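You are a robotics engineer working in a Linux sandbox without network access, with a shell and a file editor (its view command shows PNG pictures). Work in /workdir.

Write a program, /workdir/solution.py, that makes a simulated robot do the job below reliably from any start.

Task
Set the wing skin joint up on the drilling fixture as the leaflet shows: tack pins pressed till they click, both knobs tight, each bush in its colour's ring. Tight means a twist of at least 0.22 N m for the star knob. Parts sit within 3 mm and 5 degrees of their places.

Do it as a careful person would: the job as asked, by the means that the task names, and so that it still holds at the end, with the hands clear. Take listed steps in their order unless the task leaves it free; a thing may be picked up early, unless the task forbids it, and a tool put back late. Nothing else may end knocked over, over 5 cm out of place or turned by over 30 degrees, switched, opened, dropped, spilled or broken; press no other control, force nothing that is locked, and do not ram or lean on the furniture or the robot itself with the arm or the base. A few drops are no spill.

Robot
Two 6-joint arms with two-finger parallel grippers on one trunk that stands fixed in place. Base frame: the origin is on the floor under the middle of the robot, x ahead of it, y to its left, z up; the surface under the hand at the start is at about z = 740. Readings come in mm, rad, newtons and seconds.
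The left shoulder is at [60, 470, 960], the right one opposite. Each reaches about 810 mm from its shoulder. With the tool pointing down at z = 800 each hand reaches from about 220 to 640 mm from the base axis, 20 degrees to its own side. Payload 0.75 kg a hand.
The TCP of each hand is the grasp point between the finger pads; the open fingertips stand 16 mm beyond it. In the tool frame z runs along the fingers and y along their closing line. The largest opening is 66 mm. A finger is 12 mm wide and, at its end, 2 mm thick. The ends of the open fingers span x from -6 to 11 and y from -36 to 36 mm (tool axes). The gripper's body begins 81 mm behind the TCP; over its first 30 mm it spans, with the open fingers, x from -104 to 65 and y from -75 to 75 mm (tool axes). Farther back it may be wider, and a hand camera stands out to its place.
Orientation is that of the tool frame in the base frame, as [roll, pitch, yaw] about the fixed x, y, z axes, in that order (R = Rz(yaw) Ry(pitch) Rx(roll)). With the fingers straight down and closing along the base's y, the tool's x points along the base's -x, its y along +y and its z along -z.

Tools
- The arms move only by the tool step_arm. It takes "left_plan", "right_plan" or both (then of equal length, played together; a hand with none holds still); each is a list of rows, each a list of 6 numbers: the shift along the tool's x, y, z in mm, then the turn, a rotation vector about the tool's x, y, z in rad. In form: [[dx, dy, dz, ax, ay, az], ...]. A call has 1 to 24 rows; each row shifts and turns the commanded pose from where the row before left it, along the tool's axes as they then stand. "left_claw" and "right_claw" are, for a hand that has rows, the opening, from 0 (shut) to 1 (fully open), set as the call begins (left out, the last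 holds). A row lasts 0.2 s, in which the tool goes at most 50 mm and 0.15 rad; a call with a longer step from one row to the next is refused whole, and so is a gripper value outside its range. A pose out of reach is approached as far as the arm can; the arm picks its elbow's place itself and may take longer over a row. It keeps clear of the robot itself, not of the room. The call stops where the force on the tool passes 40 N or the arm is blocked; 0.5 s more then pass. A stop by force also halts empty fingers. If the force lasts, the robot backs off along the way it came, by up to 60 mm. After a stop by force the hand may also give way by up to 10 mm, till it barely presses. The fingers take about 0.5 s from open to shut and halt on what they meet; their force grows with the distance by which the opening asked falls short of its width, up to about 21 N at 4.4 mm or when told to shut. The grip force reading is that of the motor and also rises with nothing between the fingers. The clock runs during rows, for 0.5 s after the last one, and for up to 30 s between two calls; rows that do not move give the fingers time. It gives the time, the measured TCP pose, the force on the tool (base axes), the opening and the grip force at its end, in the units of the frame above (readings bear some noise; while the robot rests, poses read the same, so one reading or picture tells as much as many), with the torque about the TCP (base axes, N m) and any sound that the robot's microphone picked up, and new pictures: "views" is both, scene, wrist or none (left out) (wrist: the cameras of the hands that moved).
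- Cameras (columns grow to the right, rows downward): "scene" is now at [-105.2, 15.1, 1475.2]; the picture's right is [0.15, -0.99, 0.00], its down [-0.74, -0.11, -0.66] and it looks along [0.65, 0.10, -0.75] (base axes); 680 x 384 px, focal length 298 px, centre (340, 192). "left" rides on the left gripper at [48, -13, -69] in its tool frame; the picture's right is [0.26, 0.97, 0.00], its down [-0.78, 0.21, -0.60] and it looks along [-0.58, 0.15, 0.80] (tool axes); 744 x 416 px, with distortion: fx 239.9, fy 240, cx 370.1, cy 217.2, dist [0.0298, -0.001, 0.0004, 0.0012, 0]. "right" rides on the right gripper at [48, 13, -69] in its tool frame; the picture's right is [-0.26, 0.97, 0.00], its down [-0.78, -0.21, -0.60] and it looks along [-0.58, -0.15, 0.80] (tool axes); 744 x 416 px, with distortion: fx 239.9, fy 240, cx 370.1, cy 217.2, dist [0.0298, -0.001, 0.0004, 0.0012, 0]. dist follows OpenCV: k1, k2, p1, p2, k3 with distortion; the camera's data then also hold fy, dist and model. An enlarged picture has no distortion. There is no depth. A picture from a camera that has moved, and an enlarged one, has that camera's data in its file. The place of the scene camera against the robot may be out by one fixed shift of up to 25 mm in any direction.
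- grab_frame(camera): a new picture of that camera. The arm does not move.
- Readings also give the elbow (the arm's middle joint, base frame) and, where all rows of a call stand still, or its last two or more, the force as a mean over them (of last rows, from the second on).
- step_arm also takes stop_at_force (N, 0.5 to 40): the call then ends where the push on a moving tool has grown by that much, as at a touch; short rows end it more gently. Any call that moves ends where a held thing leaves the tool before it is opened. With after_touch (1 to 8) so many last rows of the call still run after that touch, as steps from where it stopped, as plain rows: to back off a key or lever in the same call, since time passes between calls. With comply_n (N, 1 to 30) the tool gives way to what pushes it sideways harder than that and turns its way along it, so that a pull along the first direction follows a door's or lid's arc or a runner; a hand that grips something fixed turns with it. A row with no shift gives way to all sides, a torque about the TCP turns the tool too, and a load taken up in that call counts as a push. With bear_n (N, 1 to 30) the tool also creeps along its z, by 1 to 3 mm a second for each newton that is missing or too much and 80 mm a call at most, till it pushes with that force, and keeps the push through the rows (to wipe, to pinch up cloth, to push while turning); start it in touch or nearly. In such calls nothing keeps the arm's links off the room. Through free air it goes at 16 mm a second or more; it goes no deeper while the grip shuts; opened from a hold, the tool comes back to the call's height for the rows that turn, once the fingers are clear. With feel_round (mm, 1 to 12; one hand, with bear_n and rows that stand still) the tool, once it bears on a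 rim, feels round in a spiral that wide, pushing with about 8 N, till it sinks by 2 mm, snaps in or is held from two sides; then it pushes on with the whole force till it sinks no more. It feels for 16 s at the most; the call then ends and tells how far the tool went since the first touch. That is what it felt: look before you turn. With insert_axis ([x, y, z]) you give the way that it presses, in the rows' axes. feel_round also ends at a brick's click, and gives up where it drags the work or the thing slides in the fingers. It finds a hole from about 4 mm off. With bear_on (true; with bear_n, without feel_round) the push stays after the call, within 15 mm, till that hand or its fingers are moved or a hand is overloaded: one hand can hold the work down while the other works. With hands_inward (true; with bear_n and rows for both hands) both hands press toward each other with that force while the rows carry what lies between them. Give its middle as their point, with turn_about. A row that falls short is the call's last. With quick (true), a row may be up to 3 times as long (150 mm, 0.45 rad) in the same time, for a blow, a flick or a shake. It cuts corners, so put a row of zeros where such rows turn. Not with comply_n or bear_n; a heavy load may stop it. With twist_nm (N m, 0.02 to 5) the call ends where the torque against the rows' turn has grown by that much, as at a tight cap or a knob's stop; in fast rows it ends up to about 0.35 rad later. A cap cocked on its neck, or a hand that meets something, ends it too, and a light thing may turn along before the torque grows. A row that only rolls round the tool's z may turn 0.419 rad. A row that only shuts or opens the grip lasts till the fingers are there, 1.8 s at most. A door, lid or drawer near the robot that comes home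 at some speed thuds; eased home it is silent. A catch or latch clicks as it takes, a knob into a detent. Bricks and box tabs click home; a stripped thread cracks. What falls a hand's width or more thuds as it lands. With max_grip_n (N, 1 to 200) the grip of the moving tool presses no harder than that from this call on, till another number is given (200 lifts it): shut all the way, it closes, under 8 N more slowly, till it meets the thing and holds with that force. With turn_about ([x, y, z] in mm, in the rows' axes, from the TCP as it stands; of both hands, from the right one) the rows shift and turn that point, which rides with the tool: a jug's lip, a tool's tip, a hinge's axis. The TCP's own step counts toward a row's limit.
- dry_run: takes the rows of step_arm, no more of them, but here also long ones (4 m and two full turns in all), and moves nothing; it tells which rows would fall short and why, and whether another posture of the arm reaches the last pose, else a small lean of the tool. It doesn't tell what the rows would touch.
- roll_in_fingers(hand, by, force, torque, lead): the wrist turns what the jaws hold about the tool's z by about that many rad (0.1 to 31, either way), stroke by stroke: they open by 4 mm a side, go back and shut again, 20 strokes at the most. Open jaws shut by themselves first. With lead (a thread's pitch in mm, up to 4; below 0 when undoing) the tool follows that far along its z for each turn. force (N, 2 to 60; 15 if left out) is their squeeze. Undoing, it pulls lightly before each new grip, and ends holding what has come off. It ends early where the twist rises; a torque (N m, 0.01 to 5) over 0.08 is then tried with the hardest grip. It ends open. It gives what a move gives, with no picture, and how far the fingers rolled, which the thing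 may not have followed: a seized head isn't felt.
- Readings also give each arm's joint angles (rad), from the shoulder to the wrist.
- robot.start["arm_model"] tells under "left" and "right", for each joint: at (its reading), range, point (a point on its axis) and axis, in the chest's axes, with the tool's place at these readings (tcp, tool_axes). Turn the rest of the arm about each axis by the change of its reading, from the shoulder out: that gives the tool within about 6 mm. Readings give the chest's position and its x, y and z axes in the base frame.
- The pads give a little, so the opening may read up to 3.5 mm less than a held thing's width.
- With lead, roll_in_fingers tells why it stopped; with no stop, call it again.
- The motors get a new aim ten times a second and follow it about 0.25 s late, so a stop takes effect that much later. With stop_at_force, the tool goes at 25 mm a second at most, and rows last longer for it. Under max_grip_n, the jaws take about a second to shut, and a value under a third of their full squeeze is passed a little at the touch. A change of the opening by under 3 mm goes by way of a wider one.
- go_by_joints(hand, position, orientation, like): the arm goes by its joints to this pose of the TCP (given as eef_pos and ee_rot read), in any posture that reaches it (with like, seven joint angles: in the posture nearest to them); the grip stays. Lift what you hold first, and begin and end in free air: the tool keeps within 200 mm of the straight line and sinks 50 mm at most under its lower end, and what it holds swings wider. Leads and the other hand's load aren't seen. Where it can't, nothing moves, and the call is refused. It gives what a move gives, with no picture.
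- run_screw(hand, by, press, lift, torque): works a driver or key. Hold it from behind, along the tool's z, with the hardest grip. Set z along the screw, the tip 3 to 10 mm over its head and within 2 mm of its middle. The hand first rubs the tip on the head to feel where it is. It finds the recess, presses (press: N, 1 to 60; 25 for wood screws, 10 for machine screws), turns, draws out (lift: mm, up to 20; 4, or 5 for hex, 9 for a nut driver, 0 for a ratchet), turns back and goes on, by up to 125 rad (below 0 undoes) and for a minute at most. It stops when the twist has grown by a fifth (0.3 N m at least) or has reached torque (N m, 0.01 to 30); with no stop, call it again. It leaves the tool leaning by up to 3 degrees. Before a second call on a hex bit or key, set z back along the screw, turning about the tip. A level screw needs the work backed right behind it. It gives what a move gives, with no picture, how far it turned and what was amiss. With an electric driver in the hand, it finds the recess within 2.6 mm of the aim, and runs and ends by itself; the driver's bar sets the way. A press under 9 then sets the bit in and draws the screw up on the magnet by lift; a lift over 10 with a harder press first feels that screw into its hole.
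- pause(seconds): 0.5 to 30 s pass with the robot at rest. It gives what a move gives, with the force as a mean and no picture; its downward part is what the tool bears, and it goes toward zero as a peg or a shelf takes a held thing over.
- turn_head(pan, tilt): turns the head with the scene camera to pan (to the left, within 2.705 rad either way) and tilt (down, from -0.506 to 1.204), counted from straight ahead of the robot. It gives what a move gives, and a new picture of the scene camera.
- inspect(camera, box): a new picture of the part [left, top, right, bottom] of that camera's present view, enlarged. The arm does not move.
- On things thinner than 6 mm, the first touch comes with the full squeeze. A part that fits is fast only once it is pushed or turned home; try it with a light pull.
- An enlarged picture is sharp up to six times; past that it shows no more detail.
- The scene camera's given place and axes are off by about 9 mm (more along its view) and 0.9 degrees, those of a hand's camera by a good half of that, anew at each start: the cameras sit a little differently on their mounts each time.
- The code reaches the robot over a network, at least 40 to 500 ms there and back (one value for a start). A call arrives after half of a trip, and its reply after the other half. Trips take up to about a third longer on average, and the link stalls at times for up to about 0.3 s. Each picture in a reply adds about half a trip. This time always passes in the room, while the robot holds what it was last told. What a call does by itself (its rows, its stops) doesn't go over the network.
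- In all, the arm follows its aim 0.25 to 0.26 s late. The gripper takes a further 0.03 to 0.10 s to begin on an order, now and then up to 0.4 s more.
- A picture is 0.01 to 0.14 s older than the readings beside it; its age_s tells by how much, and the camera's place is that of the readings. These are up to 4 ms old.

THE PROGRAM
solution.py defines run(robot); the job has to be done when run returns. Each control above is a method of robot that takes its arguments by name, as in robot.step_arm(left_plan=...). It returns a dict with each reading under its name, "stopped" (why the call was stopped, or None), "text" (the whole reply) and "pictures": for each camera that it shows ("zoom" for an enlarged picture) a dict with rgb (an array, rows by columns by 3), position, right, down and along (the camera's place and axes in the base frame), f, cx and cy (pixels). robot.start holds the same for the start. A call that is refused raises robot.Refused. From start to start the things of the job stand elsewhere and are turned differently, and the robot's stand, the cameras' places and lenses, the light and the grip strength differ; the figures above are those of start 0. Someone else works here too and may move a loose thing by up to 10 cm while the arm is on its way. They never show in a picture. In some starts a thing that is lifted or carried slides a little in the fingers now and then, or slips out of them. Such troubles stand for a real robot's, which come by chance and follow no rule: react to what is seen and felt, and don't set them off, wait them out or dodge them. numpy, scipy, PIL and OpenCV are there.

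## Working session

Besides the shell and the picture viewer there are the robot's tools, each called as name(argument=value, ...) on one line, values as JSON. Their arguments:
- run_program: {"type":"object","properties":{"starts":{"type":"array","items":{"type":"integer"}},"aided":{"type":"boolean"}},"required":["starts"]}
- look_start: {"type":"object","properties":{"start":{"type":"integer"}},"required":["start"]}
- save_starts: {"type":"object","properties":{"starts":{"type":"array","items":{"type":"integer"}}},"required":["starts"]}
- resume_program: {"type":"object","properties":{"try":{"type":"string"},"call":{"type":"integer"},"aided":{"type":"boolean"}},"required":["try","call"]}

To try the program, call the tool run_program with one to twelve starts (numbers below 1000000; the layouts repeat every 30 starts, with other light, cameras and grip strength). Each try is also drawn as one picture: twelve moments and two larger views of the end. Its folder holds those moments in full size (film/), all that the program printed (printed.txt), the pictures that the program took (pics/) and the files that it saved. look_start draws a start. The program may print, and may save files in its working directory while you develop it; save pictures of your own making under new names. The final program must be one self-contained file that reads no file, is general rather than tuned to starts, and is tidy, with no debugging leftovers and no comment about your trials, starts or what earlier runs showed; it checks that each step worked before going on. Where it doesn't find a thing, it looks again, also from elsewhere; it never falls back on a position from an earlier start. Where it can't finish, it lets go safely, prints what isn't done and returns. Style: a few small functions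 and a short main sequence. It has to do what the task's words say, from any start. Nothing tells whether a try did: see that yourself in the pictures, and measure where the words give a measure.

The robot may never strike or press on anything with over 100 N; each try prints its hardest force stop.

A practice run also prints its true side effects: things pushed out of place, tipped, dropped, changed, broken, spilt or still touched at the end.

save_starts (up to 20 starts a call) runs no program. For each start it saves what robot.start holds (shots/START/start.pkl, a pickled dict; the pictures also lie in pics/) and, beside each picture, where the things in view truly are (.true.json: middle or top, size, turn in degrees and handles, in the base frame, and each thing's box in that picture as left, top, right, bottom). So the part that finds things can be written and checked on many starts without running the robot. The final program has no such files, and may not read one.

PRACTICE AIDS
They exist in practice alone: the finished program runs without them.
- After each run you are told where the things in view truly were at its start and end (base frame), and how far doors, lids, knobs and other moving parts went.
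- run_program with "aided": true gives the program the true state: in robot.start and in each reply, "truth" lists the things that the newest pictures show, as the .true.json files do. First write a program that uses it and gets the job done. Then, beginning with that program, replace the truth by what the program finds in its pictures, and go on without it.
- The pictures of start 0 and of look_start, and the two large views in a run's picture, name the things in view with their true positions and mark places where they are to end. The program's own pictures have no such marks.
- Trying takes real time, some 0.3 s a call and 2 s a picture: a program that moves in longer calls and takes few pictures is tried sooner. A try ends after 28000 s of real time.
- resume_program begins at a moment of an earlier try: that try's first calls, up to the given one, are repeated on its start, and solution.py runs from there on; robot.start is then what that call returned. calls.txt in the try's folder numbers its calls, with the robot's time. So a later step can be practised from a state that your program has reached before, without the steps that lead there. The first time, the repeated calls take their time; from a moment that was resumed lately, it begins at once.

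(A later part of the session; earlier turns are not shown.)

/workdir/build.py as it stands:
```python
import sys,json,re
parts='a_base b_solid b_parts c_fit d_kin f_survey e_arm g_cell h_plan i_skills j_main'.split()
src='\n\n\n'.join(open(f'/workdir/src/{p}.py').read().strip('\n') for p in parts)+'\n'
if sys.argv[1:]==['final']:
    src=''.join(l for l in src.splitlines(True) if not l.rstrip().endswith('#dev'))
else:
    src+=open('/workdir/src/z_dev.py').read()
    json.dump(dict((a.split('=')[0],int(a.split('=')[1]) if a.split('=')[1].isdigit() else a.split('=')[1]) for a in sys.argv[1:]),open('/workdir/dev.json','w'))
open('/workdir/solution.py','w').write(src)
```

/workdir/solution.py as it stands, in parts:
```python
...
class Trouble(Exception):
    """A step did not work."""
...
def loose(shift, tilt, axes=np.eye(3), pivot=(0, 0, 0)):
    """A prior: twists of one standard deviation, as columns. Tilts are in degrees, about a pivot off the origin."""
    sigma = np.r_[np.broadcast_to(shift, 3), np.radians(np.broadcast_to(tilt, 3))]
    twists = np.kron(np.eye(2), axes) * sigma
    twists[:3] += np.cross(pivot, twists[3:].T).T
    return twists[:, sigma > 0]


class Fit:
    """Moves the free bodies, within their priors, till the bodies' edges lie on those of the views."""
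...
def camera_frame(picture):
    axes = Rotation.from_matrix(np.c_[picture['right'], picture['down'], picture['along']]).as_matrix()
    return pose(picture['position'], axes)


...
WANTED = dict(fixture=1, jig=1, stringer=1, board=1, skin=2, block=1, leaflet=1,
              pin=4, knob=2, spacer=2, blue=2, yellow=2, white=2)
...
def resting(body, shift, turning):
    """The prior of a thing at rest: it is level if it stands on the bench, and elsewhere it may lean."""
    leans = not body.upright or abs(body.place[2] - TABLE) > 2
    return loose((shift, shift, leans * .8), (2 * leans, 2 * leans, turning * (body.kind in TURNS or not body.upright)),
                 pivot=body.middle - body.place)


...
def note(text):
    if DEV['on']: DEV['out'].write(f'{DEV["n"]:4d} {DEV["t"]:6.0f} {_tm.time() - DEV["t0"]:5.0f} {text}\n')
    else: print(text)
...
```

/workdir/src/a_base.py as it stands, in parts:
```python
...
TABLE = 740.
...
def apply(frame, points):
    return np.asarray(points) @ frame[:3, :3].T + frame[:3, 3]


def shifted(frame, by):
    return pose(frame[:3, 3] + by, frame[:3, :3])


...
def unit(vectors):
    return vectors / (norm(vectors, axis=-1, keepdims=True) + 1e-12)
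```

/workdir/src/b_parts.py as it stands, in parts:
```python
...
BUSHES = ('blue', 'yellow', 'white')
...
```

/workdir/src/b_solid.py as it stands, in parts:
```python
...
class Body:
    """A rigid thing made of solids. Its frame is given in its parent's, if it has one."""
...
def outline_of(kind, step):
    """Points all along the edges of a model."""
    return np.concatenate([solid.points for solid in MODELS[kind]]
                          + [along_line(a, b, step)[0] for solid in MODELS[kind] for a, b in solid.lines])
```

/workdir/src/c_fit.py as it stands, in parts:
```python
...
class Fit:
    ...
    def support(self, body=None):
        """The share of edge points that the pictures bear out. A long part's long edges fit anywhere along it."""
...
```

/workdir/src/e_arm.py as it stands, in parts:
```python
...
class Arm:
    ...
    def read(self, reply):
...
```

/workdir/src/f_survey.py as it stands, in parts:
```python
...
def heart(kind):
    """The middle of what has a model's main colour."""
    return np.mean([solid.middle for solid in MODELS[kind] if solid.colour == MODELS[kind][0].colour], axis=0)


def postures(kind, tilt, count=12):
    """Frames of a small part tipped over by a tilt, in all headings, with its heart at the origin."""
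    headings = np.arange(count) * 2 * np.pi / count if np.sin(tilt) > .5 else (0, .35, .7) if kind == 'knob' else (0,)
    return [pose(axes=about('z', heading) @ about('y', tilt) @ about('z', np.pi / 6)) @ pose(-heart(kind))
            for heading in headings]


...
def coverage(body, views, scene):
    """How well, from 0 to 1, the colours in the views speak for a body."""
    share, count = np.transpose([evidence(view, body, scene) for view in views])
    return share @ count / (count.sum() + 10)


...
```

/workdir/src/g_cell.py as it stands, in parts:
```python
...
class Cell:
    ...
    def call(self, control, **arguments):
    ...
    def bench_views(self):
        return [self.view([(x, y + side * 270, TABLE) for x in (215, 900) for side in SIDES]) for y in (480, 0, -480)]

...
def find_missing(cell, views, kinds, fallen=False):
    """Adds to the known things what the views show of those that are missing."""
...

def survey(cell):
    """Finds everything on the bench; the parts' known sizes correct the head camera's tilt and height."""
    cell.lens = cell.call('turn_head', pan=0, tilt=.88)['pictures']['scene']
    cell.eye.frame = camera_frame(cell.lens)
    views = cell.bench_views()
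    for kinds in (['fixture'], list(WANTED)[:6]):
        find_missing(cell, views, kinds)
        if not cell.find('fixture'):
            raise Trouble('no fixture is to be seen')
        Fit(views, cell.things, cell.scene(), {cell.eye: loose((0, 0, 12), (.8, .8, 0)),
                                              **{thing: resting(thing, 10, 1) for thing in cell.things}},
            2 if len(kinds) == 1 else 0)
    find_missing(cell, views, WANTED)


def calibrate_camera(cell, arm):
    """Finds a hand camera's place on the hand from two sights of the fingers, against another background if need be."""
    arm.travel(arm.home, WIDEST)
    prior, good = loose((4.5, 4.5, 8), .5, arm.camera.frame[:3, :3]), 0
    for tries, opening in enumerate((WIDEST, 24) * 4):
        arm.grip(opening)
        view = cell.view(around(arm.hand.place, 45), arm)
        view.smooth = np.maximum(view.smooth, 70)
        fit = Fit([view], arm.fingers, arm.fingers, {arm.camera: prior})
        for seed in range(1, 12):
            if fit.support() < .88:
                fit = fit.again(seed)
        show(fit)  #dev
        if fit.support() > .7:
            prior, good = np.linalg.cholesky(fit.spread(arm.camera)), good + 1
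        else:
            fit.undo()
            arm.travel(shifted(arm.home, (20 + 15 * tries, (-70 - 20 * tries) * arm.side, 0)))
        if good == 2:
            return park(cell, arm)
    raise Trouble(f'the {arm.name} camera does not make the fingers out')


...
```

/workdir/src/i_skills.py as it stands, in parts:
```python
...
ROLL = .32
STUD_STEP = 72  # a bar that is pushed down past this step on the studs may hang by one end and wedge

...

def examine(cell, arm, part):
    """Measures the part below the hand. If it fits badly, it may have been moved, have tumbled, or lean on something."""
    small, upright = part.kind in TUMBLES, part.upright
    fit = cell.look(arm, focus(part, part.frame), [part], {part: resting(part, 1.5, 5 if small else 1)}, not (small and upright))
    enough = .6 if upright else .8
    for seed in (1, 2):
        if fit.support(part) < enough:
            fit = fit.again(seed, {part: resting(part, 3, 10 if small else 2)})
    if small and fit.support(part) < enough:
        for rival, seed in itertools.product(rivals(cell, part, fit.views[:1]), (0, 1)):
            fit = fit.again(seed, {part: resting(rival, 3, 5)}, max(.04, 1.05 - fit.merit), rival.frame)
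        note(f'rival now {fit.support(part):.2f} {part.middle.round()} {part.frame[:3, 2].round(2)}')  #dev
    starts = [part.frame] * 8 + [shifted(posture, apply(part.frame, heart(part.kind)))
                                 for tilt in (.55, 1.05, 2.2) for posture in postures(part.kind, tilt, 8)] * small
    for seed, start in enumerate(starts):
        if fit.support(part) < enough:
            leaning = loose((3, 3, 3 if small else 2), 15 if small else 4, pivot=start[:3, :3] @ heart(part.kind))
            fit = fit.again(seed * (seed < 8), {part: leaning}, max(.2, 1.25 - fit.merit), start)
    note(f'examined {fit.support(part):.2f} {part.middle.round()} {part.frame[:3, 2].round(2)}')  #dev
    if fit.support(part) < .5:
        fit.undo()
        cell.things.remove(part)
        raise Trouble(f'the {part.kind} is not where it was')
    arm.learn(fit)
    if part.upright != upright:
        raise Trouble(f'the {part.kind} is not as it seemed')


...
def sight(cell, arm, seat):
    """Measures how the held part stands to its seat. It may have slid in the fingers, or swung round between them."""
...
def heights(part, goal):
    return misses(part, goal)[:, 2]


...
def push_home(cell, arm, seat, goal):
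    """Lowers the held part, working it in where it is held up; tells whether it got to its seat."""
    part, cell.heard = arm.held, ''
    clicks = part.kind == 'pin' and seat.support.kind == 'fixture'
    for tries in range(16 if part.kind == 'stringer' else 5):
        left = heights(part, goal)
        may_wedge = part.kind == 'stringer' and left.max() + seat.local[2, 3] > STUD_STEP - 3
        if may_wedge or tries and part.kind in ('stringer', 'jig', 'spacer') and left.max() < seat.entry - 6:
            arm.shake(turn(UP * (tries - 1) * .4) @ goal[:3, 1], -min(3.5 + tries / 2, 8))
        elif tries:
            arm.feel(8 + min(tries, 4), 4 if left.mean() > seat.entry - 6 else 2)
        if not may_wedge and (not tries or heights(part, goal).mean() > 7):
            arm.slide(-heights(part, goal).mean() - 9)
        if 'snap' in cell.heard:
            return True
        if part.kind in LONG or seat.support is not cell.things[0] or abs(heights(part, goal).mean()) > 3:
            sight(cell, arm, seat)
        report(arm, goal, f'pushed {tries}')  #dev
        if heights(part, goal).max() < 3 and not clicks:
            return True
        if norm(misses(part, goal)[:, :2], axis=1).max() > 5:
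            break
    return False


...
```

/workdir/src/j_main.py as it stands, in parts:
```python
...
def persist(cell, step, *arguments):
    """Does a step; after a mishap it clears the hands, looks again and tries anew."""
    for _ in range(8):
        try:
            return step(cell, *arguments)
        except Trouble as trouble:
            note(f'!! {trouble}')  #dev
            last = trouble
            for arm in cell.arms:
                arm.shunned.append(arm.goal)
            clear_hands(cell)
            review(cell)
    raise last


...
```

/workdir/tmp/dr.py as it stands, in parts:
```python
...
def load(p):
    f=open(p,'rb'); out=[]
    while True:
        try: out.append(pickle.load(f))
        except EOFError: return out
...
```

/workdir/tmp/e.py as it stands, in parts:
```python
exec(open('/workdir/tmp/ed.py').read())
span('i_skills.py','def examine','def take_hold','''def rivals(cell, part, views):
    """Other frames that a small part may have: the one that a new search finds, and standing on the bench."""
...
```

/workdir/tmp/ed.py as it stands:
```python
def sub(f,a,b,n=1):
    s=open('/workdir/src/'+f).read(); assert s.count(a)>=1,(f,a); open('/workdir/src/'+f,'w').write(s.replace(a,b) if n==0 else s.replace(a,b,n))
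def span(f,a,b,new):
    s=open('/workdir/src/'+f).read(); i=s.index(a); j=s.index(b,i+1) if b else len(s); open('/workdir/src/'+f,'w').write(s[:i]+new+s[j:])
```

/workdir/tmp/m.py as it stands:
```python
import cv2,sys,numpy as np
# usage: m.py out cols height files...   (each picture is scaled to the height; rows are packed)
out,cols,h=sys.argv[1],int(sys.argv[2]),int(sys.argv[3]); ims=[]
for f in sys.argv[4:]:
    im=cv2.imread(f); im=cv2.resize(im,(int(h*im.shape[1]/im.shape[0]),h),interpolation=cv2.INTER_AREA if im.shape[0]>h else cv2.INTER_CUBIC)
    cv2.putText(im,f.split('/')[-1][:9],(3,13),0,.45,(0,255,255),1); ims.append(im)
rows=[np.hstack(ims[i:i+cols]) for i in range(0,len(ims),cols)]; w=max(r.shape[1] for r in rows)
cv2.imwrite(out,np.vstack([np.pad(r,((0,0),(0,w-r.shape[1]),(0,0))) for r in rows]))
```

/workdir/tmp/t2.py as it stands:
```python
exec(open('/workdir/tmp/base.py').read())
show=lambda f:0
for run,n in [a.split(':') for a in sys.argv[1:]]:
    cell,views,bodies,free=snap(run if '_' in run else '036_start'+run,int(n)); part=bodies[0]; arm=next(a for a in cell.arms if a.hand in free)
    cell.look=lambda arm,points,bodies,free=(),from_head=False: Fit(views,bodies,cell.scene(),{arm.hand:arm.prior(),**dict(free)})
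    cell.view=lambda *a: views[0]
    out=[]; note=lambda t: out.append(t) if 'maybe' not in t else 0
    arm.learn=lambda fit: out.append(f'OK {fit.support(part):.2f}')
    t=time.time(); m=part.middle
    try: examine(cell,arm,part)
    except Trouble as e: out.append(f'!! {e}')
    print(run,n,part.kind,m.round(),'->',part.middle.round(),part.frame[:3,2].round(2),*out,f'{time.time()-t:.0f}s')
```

```bash
cd /workdir; grep -B16 "@ stroke.*True$" runs/041_start12/out.txt | grep "twist\|stroke" | tr -s ' ' | cut -c1-110 | head -14;  awk '$1>=896 && $1<=1100' runs/041_start12/out.txt | grep "====\|@\|!!\|in hand\|settle\|released\|pick" | tr -s ' ' | cut -c1-130 | head -60
```

```text
 661 1708 1334 @ stroke True turned 3.14 w 37.1 moved [-2.1 2. -2.8] M 0.18 False
 667 1734 1356 @ stroke True turned 3.13 w 37.0 moved [-1.8 1.5 -2.1] M 0.22 False
 673 1751 1370 twist 0.40 w 36.4
 674 1752 1372 twist 0.48 w 36.4
 675 1753 1373 twist 0.48 w 36.2
 676 1754 1375 twist 0.42 w 36.2
 677 1756 1376 twist 0.49 w 36.2
 678 1757 1377 twist 0.44 w 36.2
 679 1758 1379 twist 0.50 w 36.7
 680 1759 1380 twist 0.44 w 36.7
 681 1760 1381 twist 0.49 w 36.7
 682 1762 1383 twist 0.45 w 36.5
 682 1762 1383 @ stroke True turned 0.75 w 36.5 moved [-0.2 -1.9 -1.7] M 0.45 True
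 762 2021 1540 @ stroke False turned 3.12 w 36.1 moved [3.3 3.5 0. ] M 0.13 False
 896 2384 1813 released blue 0.81 off [-1.162 0.333 0. 0. 0. 0. ]
 896 2384 1813 ==== blue [336. -11. 740.] -> [486. 129. 783.] cost 0.1 ('left', np.float64(1.0), np.float64(36.0))
 901 2408 1824 settle palm off 2.29 miss [ 1.7 -1.6 -7.9] [-5. 0. -0.]
 902 2412 1826 settle palm off 0.43 miss [-0.4 0.1 -0. ] [-4. -5. 1.]
 905 2418 1828 pick width 18.7 miss [ 0.012 0.527 1.434 -0.001 -0.001 -0.001]
 911 2429 1838 in hand [-0.155 -0.143 -0.065 0.008 0.007 -0. ] hand [-0.366 -0.274 0.383 0.004 -0.001 0.001]
 911 2429 1838 settle blue off 1.54 miss [ 1.4 -0.6 -6.3] [ -2. -16. 1.]
 912 2436 1841 settle blue off 0.91 miss [0.6 0.7 0.6] [-5. -9. 5.]
 916 2439 1849 in hand [ 2.061 0.067 -0.908 -0.004 0.049 0.001] hand [-0.265 -0.441 -0.079 0.003 -0.001 0.001]
 916 2439 1849 @ pushed 0 s -2.1 l [-1.8 -1.8] z [28.5 28.5] roll 0.04 -0.00 F [-2. -5.3 11.6]
 921 2461 1895 in hand [11.705 0.048 -8.63 0.001 0.371 -0.003] hand [ 0.088 0.41 0.33 0. 0.004 -0.004]
 921 2461 1895 @ pushed 1 s -1.8 l [-1.5 -1.5] z [29.5 29.5] roll 0.39 -0.00 F [-1.3 -7.6 11.8]
 926 2491 1938 in hand [-4.581 -0.428 -0.959 0.001 -0.177 -0.003] hand [-0.568 0.024 -0.296 0.003 -0.007 0.003]
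 926 2491 1938 @ pushed 2 s -1.0 l [6.3 6.3] z [7.7 7.7] roll 0.22 -0.01 F [ 0.7 0.9 18.4]
 930 2499 1954 in hand [-3.522 0.98 1.724 -0.019 -0.091 0.009] hand [ 0.218 -0.479 0.08 -0.004 0.003 -0.001]
 930 2499 1954 settle blue off 1.43 miss [ 1.4 0.4 -7.2] [ -91. -113. 20.]
 931 2505 1957 settle blue off 2.20 miss [ 1.4 -1.7 6.6] [-21. -26. 22.]
 932 2509 1959 settle blue off 0.95 miss [1. 0.1 1.6] [-13. -15. 22.]
 939 2519 1974 in hand [ 0.717 0.081 -0.48 -0.005 0.02 0.001] hand [-0.358 0.04 0.718 0.001 0. 0.001]
 939 2519 1974 @ pushed 0 s -0.4 l [0.5 0.5] z [7.7 7.7] roll 0.03 -0.01 F [ 1.2 1.9 13.3]
 944 2540 2020 in hand [ 0.827 -0.073 -0.293 0.003 0.025 -0.001] hand [ 0.198 0.269 0.296 0.002 -0. 0.001]
 944 2540 2020 @ pushed 1 s -0.7 l [0.8 0.8] z [7.9 7.9] roll 0.02 -0.01 F [ 0.5 0.8 15. ]
 949 2562 2068 in hand [ 0.238 -0.02 -0.089 0.001 0.006 -0. ] hand [-0.384 -0.298 -0.002 0.001 0.001 -0. ]
 949 2562 2068 @ pushed 2 s -0.6 l [0.4 0.4] z [7.9 7.9] roll 0.01 -0.01 F [ 1.3 5.7 18.9]
 954 2584 2113 in hand [ 0.4 -0.029 -0.176 0.001 0.012 -0. ] hand [-0.113 -0.063 0.123 0.001 0.001 0.001]
 954 2584 2113 @ pushed 3 s -0.4 l [0.3 0.3] z [8.1 8.1] roll 0.01 -0.02 F [ 0.3 3. 17.6]
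 959 2606 2169 in hand [ 0.412 -0.072 -0.132 0.002 0.013 -0. ] hand [-0.076 -0.061 0.111 0.002 0.001 0. ]
 959 2606 2169 @ pushed 4 s -0.3 l [0.1 0.1] z [8.1 8.1] roll 0.01 -0.02 F [ 0.7 3.3 18. ]
 963 2621 2204 in hand [-0.09 0.216 0.353 -0.004 0.004 0.001] hand [ 0.126 -0.457 -0.466 -0. -0.001 -0.002]
 963 2621 2204 settle blue off 2.33 miss [-1.5 1.8 -7.9] [-30. -2. 106.]
 964 2627 2208 settle blue off 0.61 miss [ 0.5 -0.3 3. ] [-17. -6. 32.]
 965 2631 2212 settle blue off 2.42 miss [ 2. -1.4 3.8] [-16. -14. 28.]
 966 2635 2215 settle blue off 0.76 miss [ 0.8 -0. 1.9] [-13. -13. 33.]
 973 2645 2234 in hand [ 0.312 -0.137 -0.396 0.002 0.004 -0.001] hand [-0.424 0.287 0.316 -0.001 -0.001 0.002]
 973 2645 2234 @ pushed 0 s -0.6 l [0. 0.] z [8.2 8.2] roll 0.01 -0.00 F [ 1.8 4.9 13.1]
 978 2666 2288 in hand [ 0.996 -0.058 -0.289 0.002 0.031 -0.001] hand [-0.115 0.117 0.095 0.003 -0. 0.001]
 978 2666 2288 @ pushed 1 s -0.5 l [0.1 0.1] z [8.1 8.1] roll 0.01 -0.01 F [ 0.9 2.2 18.4]
 983 2688 2335 in hand [ 0.593 0.068 -0.18 -0.002 0.019 0.001] hand [ 0.015 -0.117 0.085 0.002 0.001 0. ]
 983 2688 2335 @ pushed 2 s -0.4 l [0.4 0.4] z [8.1 8.1] roll 0.02 -0.01 F [ 0.7 5.7 16.6]
 988 2711 2382 in hand [ 0.482 -0.015 -0.152 0.001 0.015 -0. ] hand [ 0.039 0.054 0.168 0.002 -0. -0. ]
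 988 2711 2382 @ pushed 3 s -0.5 l [0.4 0.4] z [8. 8.] roll 0.02 -0.02 F [ 2. 5.1 18.4]
 993 2733 2428 in hand [ 0.362 -0.028 -0.154 0. 0.01 -0. ] hand [ 0.121 0.018 0.057 0.001 0. -0. ]
 993 2733 2428 @ pushed 4 s -0.4 l [0.5 0.5] z [8.1 8.1] roll 0.02 -0.02 F [ 1.7 3.9 18.1]
 997 2738 2437 in hand [-0.082 -0.009 0.195 0.001 -0. -0. ] hand [-0.036 -0.537 -0.283 -0.001 0.002 -0.002]
 997 2738 2437 settle blue off 1.71 miss [-0.1 1.7 -7.2] [-34. -18. 125.]
 998 2745 2440 settle blue off 0.46 miss [ 0. -0.5 1.4] [-17. -15. 32.]
1004 2752 2456 in hand [ 0.913 -0.189 2.263 0.005 0.001 -0.002] hand [ 0.186 0.678 -0.134 -0.001 0.007 0.003]
1004 2752 2456 @ pushed 0 s -0.2 l [-0. -0.] z [5. 5.] roll 0.02 0.00 F [ 1.3 4.7 17.6]
1008 2774 2503 in hand [ 0.639 -0.004 -0.135 0.001 0.021 -0. ] hand [ 0.231 -0.131 -0.254 -0. 0.002 0.001]
1008 2774 2503 @ pushed 1 s -0.2 l [0.2 0.2] z [5. 5.] roll 0.03 -0.00 F [ 0.9 -0. 2.2]
1012 2795 2550 in hand [ 0.973 0.001 -0.383 0. 0.028 -0. ] hand [ 0.51 -0.509 -0.111 -0. 0.002 -0. ]
1012 2795 2550 @ pushed 2 s -0.2 l [0.4 0.4] z [5.2 5.2] roll 0.04 -0.00 F [1.4 6.7 0.7]
1016 2816 2597 in hand [ 1.192 -0.029 -0.52 -0. 0.036 -0. ] hand [-0.055 0.166 0.018 0.002 0. 0.003]
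1016 2816 2597 @ pushed 3 s -0.0 l [1. 1.] z [5.2 5.2] roll 0.05 -0.00 F [1.1 5. 1.7]
1020 2838 2642 in hand [ 1.327 0.044 -0.654 -0.001 0.04 0. ] hand [-0.201 0.036 0.027 0. 0.002 -0.002]
1020 2838 2642 @ pushed 4 s 0.1 l [1. 1.] z [5.3 5.3] roll 0.06 -0.01 F [1.1 1.5 3.3]
1024 2844 2654 in hand [ 0.001 -0.122 0.256 0.003 0.001 -0.002] hand [-0.256 -0.419 1.141 0. -0.009 -0.003]
1024 2844 2654 settle blue off 1.43 miss [-0.7 1.2 -8.8] [-42. -47. 88.]
1025 2851 2657 settle blue off 1.76 miss [ 0.5 -1.7 1.3] [-19. -18. 30.]
1026 2855 2660 settle blue off 0.51 miss [0.5 0.2 0.8] [-16. -9. 29.]
```

```bash
cd /workdir; awk '$1>=740 && $1<=866' runs/041_start33/out.txt | grep "====\|@\|!!\|in hand\|released\|pick\|look" | sed 's/fixture.*|x|/|x|/' | tr -s ' ' | cut -c1-130 | head -32; ls runs/041_start33/dbg | grep "^07[5-9].*jpg" | tr '\n' ' '; ls runs/041_start12/dbg | grep "^\(09[1-6]\|10[0-4]\).*jpg" | tr '\n' ' '
```

```text
 741 1972 1564 look knob 0.75/214 |x| 2.1
 741 1972 1564 @ knob [-0.5 -0.5 -0.1] 0.75 hand [ 0.4 -1. 36.8]
 741 1972 1566 ==== yellow [ 716. -386. 740.] -> [495. -21. 783.] cost 1.8 ('right', np.float64(30.0), np.float64(36.0))
 746 1995 1576 look yellow 0.85/138 |x| 1.9
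 750 2005 1580 pick width 18.7 miss [ 1.031 1.588 4.91 0.004 -0.014 0.001]
 756 2018 1592 look yellow 0.75/137 |x| 3.2
 756 2018 1592 in hand [-0.801 0.038 -0.974 -0. -0.019 0. ] hand [ 0.032 0.591 0.314 0.001 -0.002 -0.001]
 763 2031 1609 look yellow 0.82/108 |x| 3.3
 763 2031 1609 in hand [ 0.743 0.347 -0.949 -0.003 0.008 0.001] hand [-0.73 0.528 0.238 -0.004 0.002 -0.002]
 763 2031 1609 @ pushed 0 s 0.2 l [0.1 0.1] z [4.7 4.7] roll 0.00 -0.01 F [-7.3 -2.3 13.3]
 767 2051 1651 look yellow 0.80/105 |x| 2.7
 767 2051 1651 in hand [ 2.295 0.293 -1.744 -0.004 0.056 0.001] hand [ 0.108 0.079 0.036 -0.001 0.003 -0.001]
 767 2051 1651 @ pushed 1 s -1.6 l [-0.3 -0.3] z [5.2 5.2] roll -0.00 0.02 F [-6. -2.2 2.1]
 771 2071 1695 look yellow 0.75/101 |x| 2.0
 771 2071 1695 in hand [ 0.884 -0.222 -0.57 0.003 0.021 -0.002] hand [ 0.05 0.109 0.031 0.001 0.002 -0.002]
 771 2071 1695 @ pushed 2 s -1.1 l [0. 0.] z [5.4 5.4] roll 0.00 0.01 F [-3.3 -0.7 2.7]
 775 2092 1739 look yellow 0.73/97 |x| 1.9
 775 2092 1739 in hand [ 1.882 -0.137 -1.155 0.003 0.059 -0.003] hand [-0.038 0.1 0.011 0. 0.001 -0. ]
 775 2092 1739 @ pushed 3 s -1.0 l [-0.1 -0.1] z [5.4 5.4] roll -0.00 0.02 F [1.8 1.8 4.5]
 779 2112 1784 look yellow 0.72/99 |x| 2.8
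 779 2112 1785 in hand [ 1.842 0.029 -1.576 0.001 0.053 -0.001] hand [-0.339 -0.08 0.108 0.001 0.004 -0. ]
 779 2112 1785 @ pushed 4 s -1.5 l [0.1 0.1] z [5.6 5.6] roll 0.00 0.03 F [-0.2 1.4 4.2]
 783 2117 1795 look yellow 0.80/144 |x| 3.1
 783 2117 1795 in hand [-0.428 -0.249 0.502 0.001 -0.004 -0.002] hand [ 0.565 -0.016 0.351 0.003 -0.005 0.002]
 791 2134 1813 look yellow 0.74/101 |x| 3.2
 791 2134 1813 in hand [ 1.276 0.213 -1.311 -0.001 0.031 0.001] hand [-0.846 0.321 -0.134 -0.002 0.005 -0.003]
 791 2134 1813 @ pushed 0 s -1.5 l [-0.1 -0.1] z [5.5 5.5] roll -0.01 0.04 F [-10.6 -3.9 14.4]
 795 2154 1857 look yellow 0.72/102 |x| 2.5
 795 2154 1857 in hand [ 1.748 -0.113 -1.479 0. 0.062 -0.001] hand [-0.041 -0.035 0.079 0.002 0.001 0.002]
 795 2154 1857 @ pushed 1 s -2.2 l [-0.1 -0.1] z [5.6 5.6] roll -0.01 0.07 F [-1.8 1. 4.2]
 799 2174 1902 look yellow 0.78/106 |x| 1.8
 799 2174 1903 in hand [ 1.212 -0.008 -1.047 0.001 0.042 -0. ] hand [-0.007 0.088 -0.035 0.001 0.001 0.001]
0756.jpg 0763.jpg 0767.jpg 0771.jpg 0775.jpg 0779.jpg 0783.jpg 0791.jpg 0795.jpg 0799.jpg 0911.jpg 0916.jpg 0921.jpg 0926.jpg 0930.jpg 0939.jpg 0944.jpg 0949.jpg 0954.jpg 0959.jpg 0963.jpg 1004.jpg 1008.jpg 1012.jpg 1016.jpg 1020.jpg 1024.jpg 1032.jpg 1036.jpg 1040.jpg 1044.jpg 1048.jpg 
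```

```bash
cd /workdir; python tmp/m.py tmp/o.jpg 1 400 runs/041_start12/dbg/0939.jpg runs/041_start12/dbg/1012.jpg runs/041_start33/dbg/0767.jpg; echo done
```

```text
done
```

View /workdir/tmp/o.jpg

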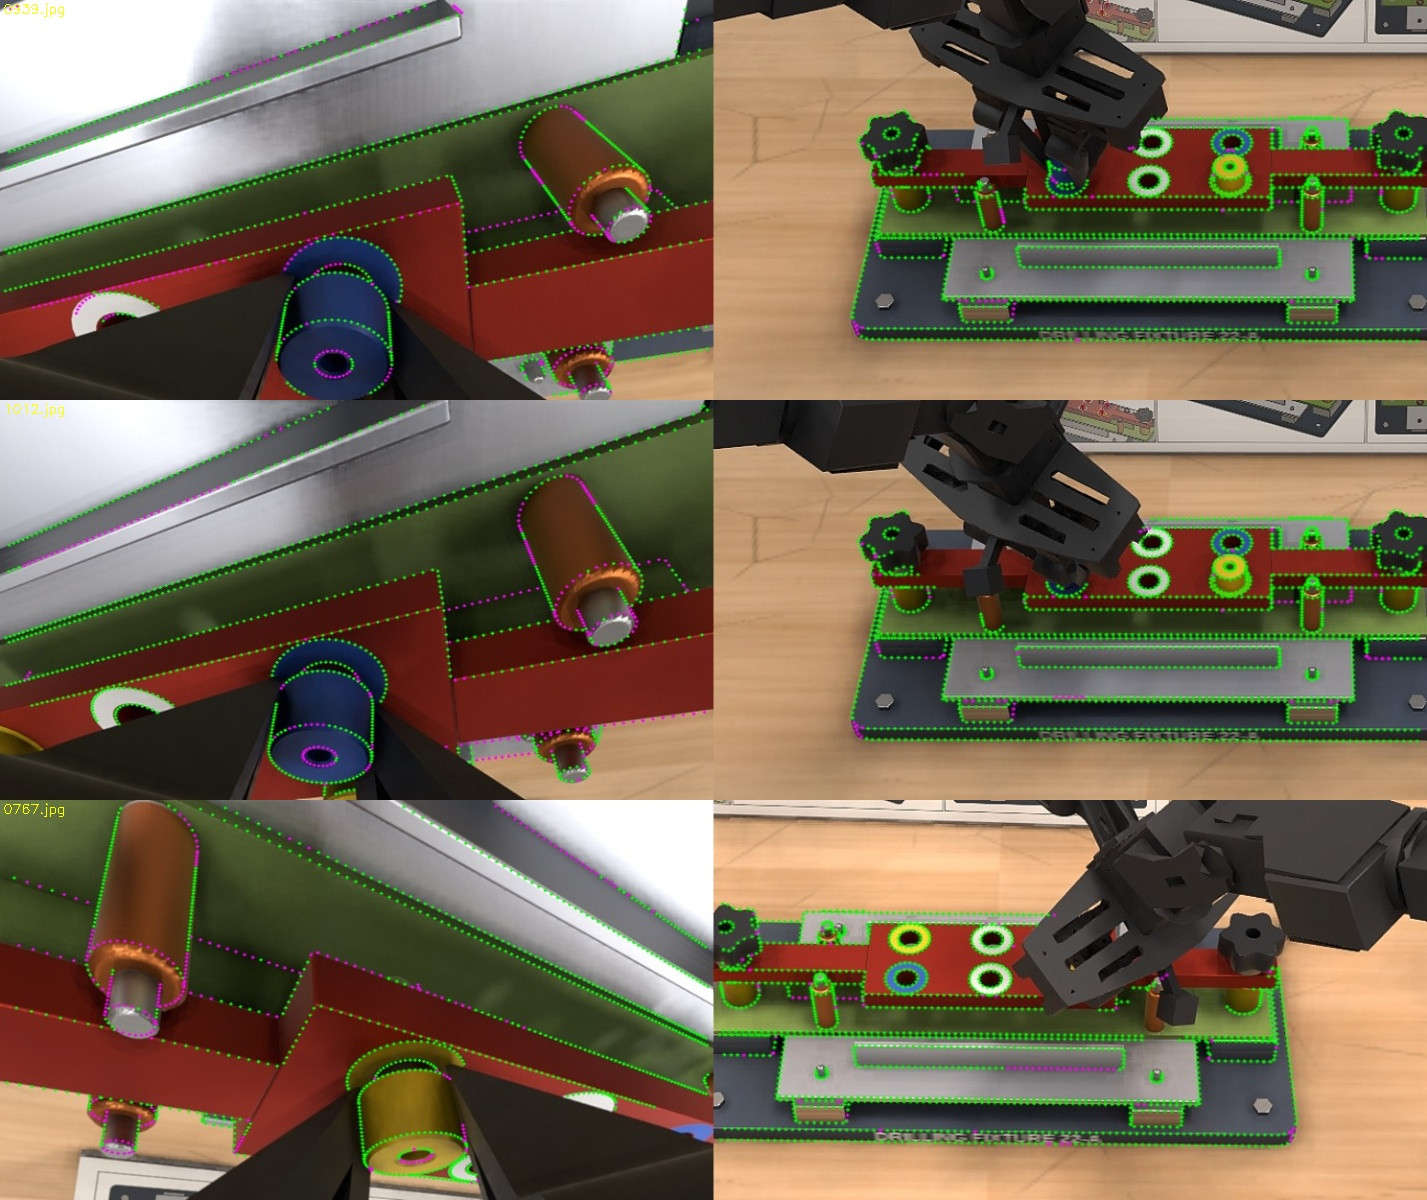

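```bash
cd /workdir; cat > tmp/tw.py <<'EOF'
import pickle,sys,glob,numpy as np
from scipy.spatial.transform import Rotation as R
for run in sys.argv[1:]:
    f=open(f'/workdir/runs/{run}/log.pkl','rb'); L=[]
    try:
        while True: L.append(pickle.load(f))
    except EOFError: pass
    out={}
    for n,kw,rep,i in L:
        if n!='step_arm': continue
        for h in ('left','right'):
            if h+'_plan' in kw:
                P=np.array(kw[h+'_plan'])
                if np.abs(P[:,:5]).max()<1e-6 and np.abs(P[:,5]).max()>1e-4:
                    tw=-R.from_euler('xyz',rep[h+'_ee_rot']).as_matrix()[:,2]@rep[h+'_wrist_torque']
                    k='back' if P[:,5].sum()<0 else 'wind' if len(P)==2 else 'stop' if rep['stopped'] else 'run'
                    out.setdefault(h,{}).setdefault(k,[]).append(tw); out[h]['g']=max(out[h].get('g',0),rep[h+'_gripper_force'])
    print(run[4:],end=' ')
    for h,d in out.items(): print(f"| {h[0]} grip {d['g']:.0f} back {np.median(d['back']):.2f} run {np.min(d['run']):.2f}/{np.median(d['run']):.2f} wind {max(d.get('wind',[0])):.2f}({len(d.get('wind',[]))})",end=' ')
    print()
EOF
python tmp/tw.py 034_start0 034_start1 034_start2 039_start8 039_start9 039_start14 039_start15 040_start17 040_start18 040_start19 041_start12 041_start33 041_start40 041_start34;  awk '$1>=715 && $1<=880' runs/041_start40/out.txt | grep "====\|!!\|find\|recheck\|examined\|pick\|released" | tr -s ' ' | sed 's/np.float64//g; s/array//g' | cut -c1-130
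```

```text
start0 | r grip 22 back -0.09 run 0.11/0.15 wind 0.59(10) | l grip 21 back -0.10 run 0.08/0.12 wind 0.52(8) 
start1 | r grip 23 back -0.10 run 0.12/0.15 wind 0.52(3) | l grip 22 back -0.08 run 0.07/0.14 wind 0.55(4) 
start2 | r grip 20 back -0.10 run 0.13/0.17 wind 0.54(8) | l grip 20 back -0.08 run 0.06/0.13 wind 0.59(3) 
start8 | r grip 34 back -0.11 run 0.11/0.15 wind 0.90(2) | l grip 34 back -0.10 run 0.09/0.14 wind 0.55(4) 
start9 | r grip 34 back -0.08 run 0.10/0.14 wind 0.53(5) | l grip 34 back -0.09 run 0.06/0.15 wind 0.54(4) 
start14 | r grip 29 back -0.11 run 0.12/0.15 wind 0.53(4) | l grip 30 back -0.10 run 0.09/0.15 wind 0.56(4) 
start15 | r grip 34 back -0.09 run 0.08/0.12 wind 0.54(4) | l grip 33 back -0.10 run 0.10/0.17 wind 0.53(1) 
start17 | r grip 33 back -0.09 run 0.14/0.18 wind 0.56(1) | l grip 34 back -0.12 run 0.06/0.15 wind 0.54(5) 
start18 | r grip 26 back -0.11 run 0.12/0.16 wind 0.56(4) | l grip 25 back -0.11 run 0.09/0.14 wind 0.53(7) 
start19 | r grip 34 back -0.10 run 0.10/0.14 wind 0.56(5) | l grip 33 back -0.11 run 0.13/0.16 wind 0.57(2) 
start12 | r grip 22 back -0.09 run 0.10/0.16 wind 0.50(10) | l grip 22 back -0.09 run 0.11/0.17 wind 0.56(6) 
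start33 | r grip 33 back -0.11 run 0.13/0.16 wind 0.54(5) | l grip 34 back -0.08 run 0.07/0.13 wind 0.63(16) 
start40 | r grip 30 back -0.11 run 0.09/0.13 wind 0.56(4) | l grip 30 back -0.10 run 0.10/0.15 wind 0.52(5) 
start34 | r grip 34 back -0.10 run 0.10/0.12 wind 0.54(4) | l grip 33 back -0.09 run 0.07/0.14 wind 0.55(2) 
 716 1967 1520 pick width 18.6 miss [-0.021 0.97 1.131 -0. -0. 0.007]
 719 1972 1523 !! the right arm stopped: stopped in row 6 (right hand): the held thing left the tool; the commanded pose is now th
 728 1989 1536 recheck blue 0.77 [441. 340. 749.]
 730 1989 1542 find yellow 0.35 (([ 519.5, -193.3, 761.6]), ([-0.99, 0.03, 0.13]))
 730 1989 1548 ==== yellow [ 550. -194. 758.] -> [317. -35. 747.] cost 19.8 ('right', (90.0), (58.04))
 734 2013 1564 examined 0.24 [ 520. -193. 762.] [-0.98 -0.11 0.15]
 734 2013 1564 !! the yellow is not where it was
 745 2038 1589 find yellow 0.29 (([ 519.7, -193.8, 761.6]), ([-0.99, 0.06, 0.13]))
 745 2038 1591 ==== yellow [ 505. -502. 740.] -> [491. -60. 783.] cost 0.7 ('right', (15.0), (36.0))
 748 2054 1596 examined 0.87 [ 505. -500. 771.] [0. 0. 1.]
 752 2065 1601 pick width 18.5 miss [ 0.408 0.301 0.429 -0. 0.003 0.003]
 771 2110 1638 released yellow 0.79 off [ 0.342 0.026 -0.181 -0.001 0.004 0. ]
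 774 2121 1645 find yellow 0.48 (([ 485.1, -188.3, 802.1]), ([-0.01, -0.01, 1. ]))
 774 2121 1646 ==== yellow [ 485. -188. 771.] -> [522. 41. 783.] cost 4.8 ('right', (35.0), (36.0))
 777 2134 1657 examined 0.25 [ 488. -190. 802.] [ 0.02 -0.03 1. ]
 777 2134 1657 !! the yellow is not where it was
 787 2156 1675 find yellow 0.28 (([ 519.3, -193. , 761.6]), ([-0.99, 0.03, 0.13]))
 790 2170 1681 find yellow 0.57 (([ 484.5, -188.2, 802.1]), ([-0.01, -0.02, 1. ]))
 790 2170 1682 ==== yellow [ 485. -188. 771.] -> [522. 41. 783.] cost 5.9 ('right', (35.0), (36.0))
 793 2181 1692 examined 0.21 [ 484. -188. 802.] [-0.01 -0.01 1. ]
 793 2181 1692 !! the yellow is not where it was
 803 2202 1709 find yellow 0.29 (([ 519.3, -193. , 761.6]), ([-0.99, 0.03, 0.13]))
 806 2216 1715 find yellow 0.50 (([ 484.8, -188. , 802.1]), ([-0. , 0.01, 1. ]))
 806 2216 1717 ==== yellow [ 485. -188. 771.] -> [522. 41. 783.] cost 6.3 ('right', (35.0), (36.0))
 809 2227 1725 examined 0.22 [ 484. -188. 801.] [-0. 0.04 1. ]
 809 2227 1725 !! the yellow is not where it was
 819 2247 1743 find yellow 0.34 (([ 519.3, -192.9, 761.6]), ([-0.99, 0.03, 0.13]))
 819 2247 1746 ==== yellow [ 550. -194. 758.] -> [317. -35. 747.] cost 20.4 ('right', (90.0), (58.04))
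 823 2267 1761 examined 0.23 [ 522. -193. 762.] [-1. -0.01 0.08]
 823 2267 1761 !! the yellow is not where it was
 834 2292 1786 find yellow 0.27 (([ 474.4, -180.8, 805.8]), ([0.03, 0.1 , 0.99]))
 837 2305 1791 find yellow 0.09 (([ 499.4, -190.2, 780.6]), ([0.11, 0.99, 0.11]))
 840 2314 1797 find yellow 0.52 (([ 496.5, -187.8, 782.1]), ([ 0.03, -0. , 1. ]))
 840 2314 1798 ==== yellow [ 496. -188. 751.] -> [522. 41. 783.] cost 7.5 ('right', (50.0), (36.0))
 843 2327 1806 examined 0.83 [ 497. -189. 783.] [0.2 0.23 0.95]
 849 2347 1814 pick width 18.6 miss [-1.085 -0.187 1.189 -0.018 0.017 -0.019]
 851 2351 1819 !! the yellow does not come up
 866 2383 1843 released yellow 0.22 off [ 1.951 -0.305 0. 0. 0. 0. ]
 875 2405 1859 ==== yellow [347. -5. 740.] -> [522. 41. 783.] cost 1.2 ('left', (20.0), (36.0))
 878 2421 1866 examined 0.79 [348. -4. 771.] [0. 0. 1.]
```

```bash
cd /workdir; ls runs/041_start40/dbg | grep "^0\(7[3-9]\|8[0-6]\).*jpg" | tr '\n' ' '; python tmp/m.py tmp/o.jpg 2 300 $(ls runs/041_start40/dbg/07{33,34,77,93}.jpg runs/041_start40/dbg/08{22,23,43}.jpg 2>/dev/null); echo ok
```

```text
0734.jpg 0748.jpg 0758.jpg 0771.jpg 0774.jpg 0777.jpg 0790.jpg 0793.jpg 0806.jpg 0809.jpg 0823.jpg 0837.jpg 0840.jpg 0843.jpg 0859.jpg 0866.jpg ok
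```

View /workdir/tmp/o.jpg

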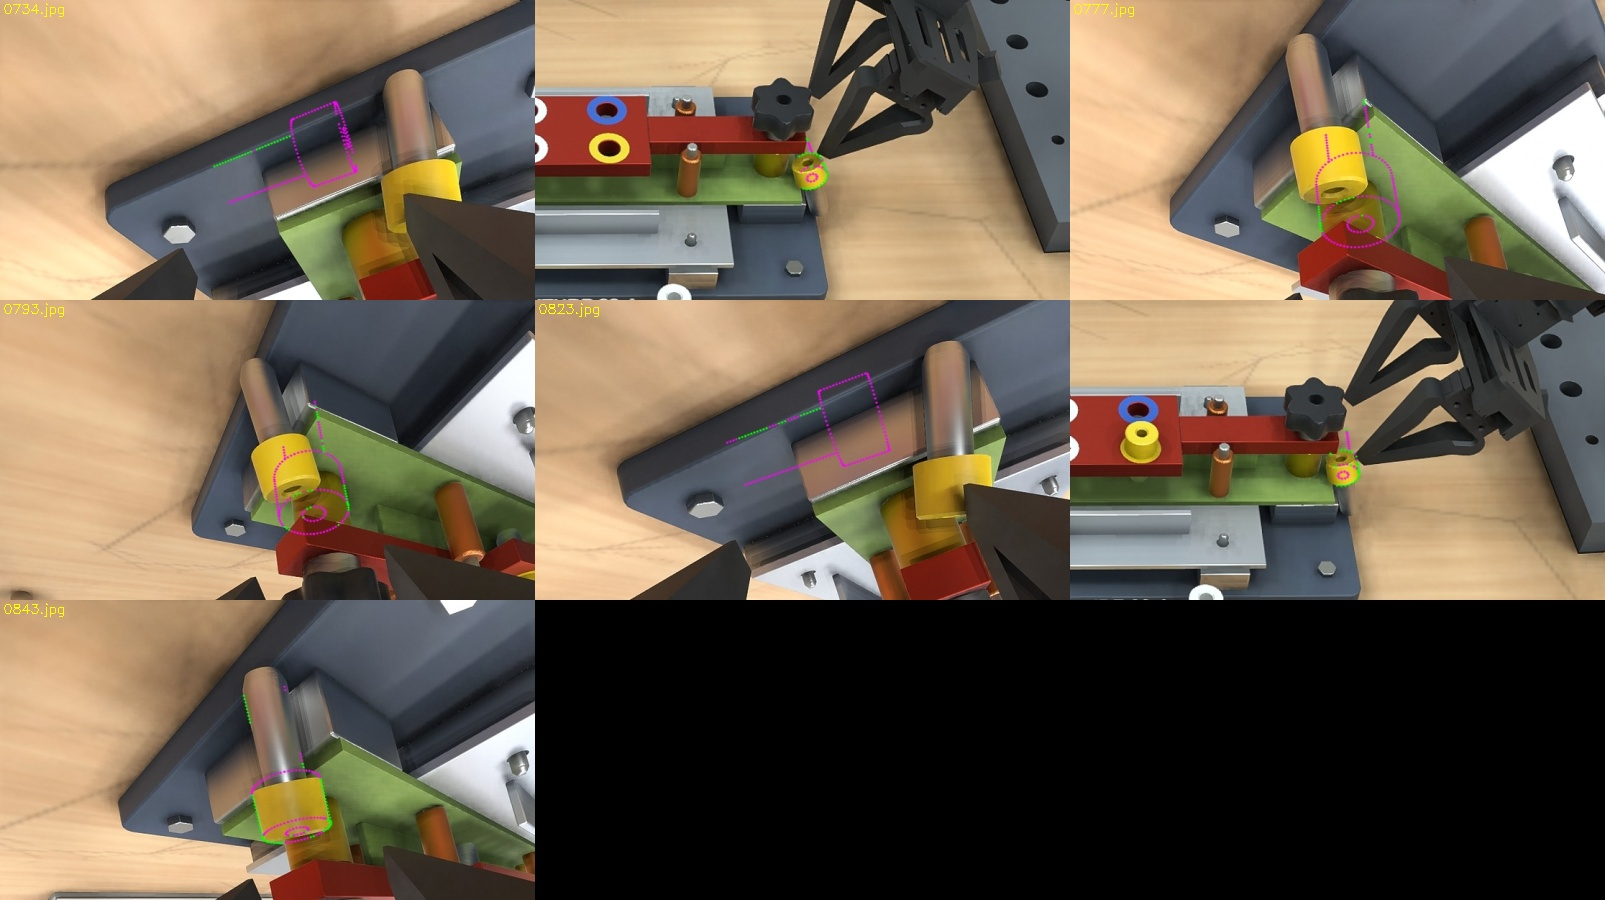

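```bash
cd /workdir; python - <<'EOF'
exec(open('/workdir/tmp/ed.py').read())
sub('i_skills.py','''def examine(cell, arm, part):''','''def leanings(cell, part, views):
    """The likeliest frames of a small part that leans on something, somewhere along the head's line of sight."""
    scene, centre = [body for body in cell.scene() if body is not part], apply(part.frame, heart(part.kind))
    frames = [shifted(posture, centre + far * unit(cell.eye.place - centre)) for far in range(-48, 49, 8)
              for tilt in (0, .55, 1.05, 1.57, 2.2) for posture in postures(part.kind, tilt, 8)]
    frames = [frame for frame in frames if apply(frame, outline_of(part.kind, 12))[:, 2].min() > TABLE - 6]
    return sorted(frames, key=lambda frame: -coverage(Body(part.kind, frame), views, scene))[:16]


def examine(cell, arm, part):''')
span('i_skills.py','''    starts = [part.frame] * 8''','''    for seed, start in enumerate''','''    starts = [part.frame] * 8 + (leanings(cell, part, fit.views) if small and fit.support(part) < enough else [])
''')
sub('i_skills.py','''        if heights(part, goal).max() < 3 and not clicks:''','''        if heights(part, goal).max() < (12 if part.kind in DROP_IN else 3) and not clicks:''')
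sub('i_skills.py','''STUD_STEP = 72''','''DROP_IN = BUSHES + ('spacer',)  # these fall the last of the way if the fingertips land first
STUD_STEP = 72''')
EOF
python build.py; export OMP_NUM_THREADS=1; (python tmp/t2.py 037_start6:974 037_start6:988 041_start40:734 041_start40:777 > tmp/r1.txt & python tmp/t2.py 041_start40:793 041_start40:823 041_start40:809 041_start40:843 039_start8:385 039_start8:412 >tmp/r2.txt; wait); cat tmp/r1.txt tmp/r2.txt | sed 's/rival now.*examined/examined/'
```

```text
037_start6 974 white [457. -85. 802.] -> [459. -87. 801.] [-0.32 -0.46  0.83] examined 0.91 [459. -87. 801.] [-0.32 -0.46  0.83] OK 0.91 28s
037_start6 988 white [457. -85. 802.] -> [460. -86. 800.] [-0.32 -0.47  0.82] examined 0.76 [460. -86. 800.] [-0.32 -0.47  0.82] OK 0.76 21s
041_start40 734 yellow [ 520. -193.  762.] -> [ 493. -189.  782.] [0.2  0.31 0.93] examined 0.84 [ 493. -189.  782.] [0.2  0.31 0.93] OK 0.84 !! the yellow is not as it seemed 15s
041_start40 777 yellow [ 485. -188.  802.] -> [ 494. -189.  784.] [0.18 0.29 0.94] examined 0.80 [ 494. -189.  784.] [0.18 0.29 0.94] OK 0.80 11s
041_start40 793 yellow [ 485. -188.  802.] -> [ 494. -189.  784.] [0.18 0.3  0.94] examined 0.83 [ 494. -189.  784.] [0.18 0.3  0.94] OK 0.83 12s
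041_start40 823 yellow [ 519. -193.  762.] -> [ 519. -193.  762.] [-0.99  0.03  0.13] examined 0.21 [ 522. -193.  762.] [-1.   -0.01  0.07] !! the yellow is not where it was 16s
041_start40 809 yellow [ 485. -188.  802.] -> [ 493. -189.  784.] [0.18 0.31 0.93] examined 0.90 [ 493. -189.  784.] [0.18 0.31 0.93] OK 0.90 11s
041_start40 843 yellow [ 496. -188.  782.] -> [ 497. -189.  783.] [0.2  0.23 0.95] examined 0.83 [ 497. -189.  783.] [0.2  0.23 0.95] OK 0.83 12s
039_start8 385 spacer [402. -94. 763.] -> [406. -93. 761.] [-0.63 -0.74 -0.23] examined 0.86 [406. -93. 761.] [-0.63 -0.74 -0.23] OK 0.86 12s
039_start8 412 spacer [406. -92. 761.] -> [406. -92. 762.] [-0.63 -0.75 -0.22] examined 0.84 [406. -92. 762.] [-0.63 -0.75 -0.22] OK 0.84 4s
```

```bash
cd /workdir; python - <<'EOF'
exec(open('/workdir/tmp/ed.py').read())
span('g_cell.py','def survey','def calibrate_camera','''def find_fixture(cell):
    """Turns the head until the fixture shows; tells the views that show it."""
    for pan, tilt in ((0, .88), (.15, .8), (-.15, .95)):
        cell.lens = cell.call('turn_head', pan=pan, tilt=tilt)['pictures']['scene']
        cell.eye.frame = camera_frame(cell.lens)
        views = cell.bench_views()
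        find_missing(cell, views, ['fixture'])
        if cell.things:
            return views
    raise Trouble('no fixture is to be seen')


def survey(cell):
    """Finds everything on the bench; the large things' known sizes correct the head camera's tilt and height."""
    views = find_fixture(cell)
    for rounds, kinds in ((2, list(WANTED)[:6]), (0, WANTED)):
        free = {cell.eye: loose((0, 0, 12), (.8, .8, 0)), **{thing: resting(thing, 10, 1) for thing in cell.things}}
        Fit(views, cell.things, cell.scene(), free, rounds)
        find_missing(cell, views, kinds)


''')
sub('j_main.py','''        except Trouble as trouble:
            note(f'!! {trouble}')  #dev
            last = trouble
''','''        except (Trouble, np.linalg.LinAlgError) as trouble:
            note(f'!! {trouble}')  #dev
            print(f'Mishap: {trouble}.')
''')
sub('j_main.py','''    raise last
''','''    raise Trouble('too many mishaps')
''')
EOF
cat build.py; python build.py final; wc solution.py; awk 'length>120' solution.py | wc -l; awk 'length>125' solution.py | wc -l; python -m pyflakes solution.py 2>&1 | head; python - <<'EOF'
import ast,re,collections
s=open('/workdir/solution.py').read(); t=ast.parse(s)
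names=collections.Counter(re.findall(r'[A-Za-z_]\w*',s))
for n in ast.walk(t):
    if isinstance(n,(ast.FunctionDef,ast.ClassDef)) and names[n.name]<2: print('unused',n.name)
    if isinstance(n,ast.FunctionDef):
        st={x.id for x in ast.walk(n) if isinstance(x,ast.Name) and isinstance(x.ctx,ast.Store)}|{a.arg for a in n.args.args}
        ld={x.id for x in ast.walk(n) if isinstance(x,ast.Name) and isinstance(x.ctx,ast.Load)}
        if st-ld-{'_','self'}: print(n.name,st-ld-{'_','self'})
        if n.end_lineno-n.lineno>24: print('long',n.name,n.end_lineno-n.lineno)
    if isinstance(n,ast.Attribute) and isinstance(n.ctx,ast.Store) and len(re.findall(r'\.'+n.attr+r'\b',s))<2: print('attr',n.attr)
for n in t.body:
    if isinstance(n,ast.Assign):
        for x in ast.walk(n):
            if isinstance(x,ast.Name) and isinstance(x.ctx,ast.Store) and names[x.id]<2: print('const',x.id)
print(sum(isinstance(n,ast.FunctionDef) for n in ast.walk(t)))
EOF
```

```text
import sys,json,re
parts='a_base b_solid b_parts c_fit d_kin f_survey e_arm g_cell h_plan i_skills j_main'.split()
src='\n\n\n'.join(open(f'/workdir/src/{p}.py').read().strip('\n') for p in parts)+'\n'
if sys.argv[1:]==['final']:
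    src=''.join(l for l in src.splitlines(True) if not l.rstrip().endswith('#dev'))
else:
    src+=open('/workdir/src/z_dev.py').read()
    json.dump(dict((a.split('=')[0],int(a.split('=')[1]) if a.split('=')[1].isdigit() else a.split('=')[1]) for a in sys.argv[1:]),open('/workdir/dev.json','w'))
open('/workdir/solution.py','w').write(src)
 1865 11652 90632 solution.py
34
15
python3.13: No module named pyflakes
unused run
edges {'eye'}
attr force
188
```

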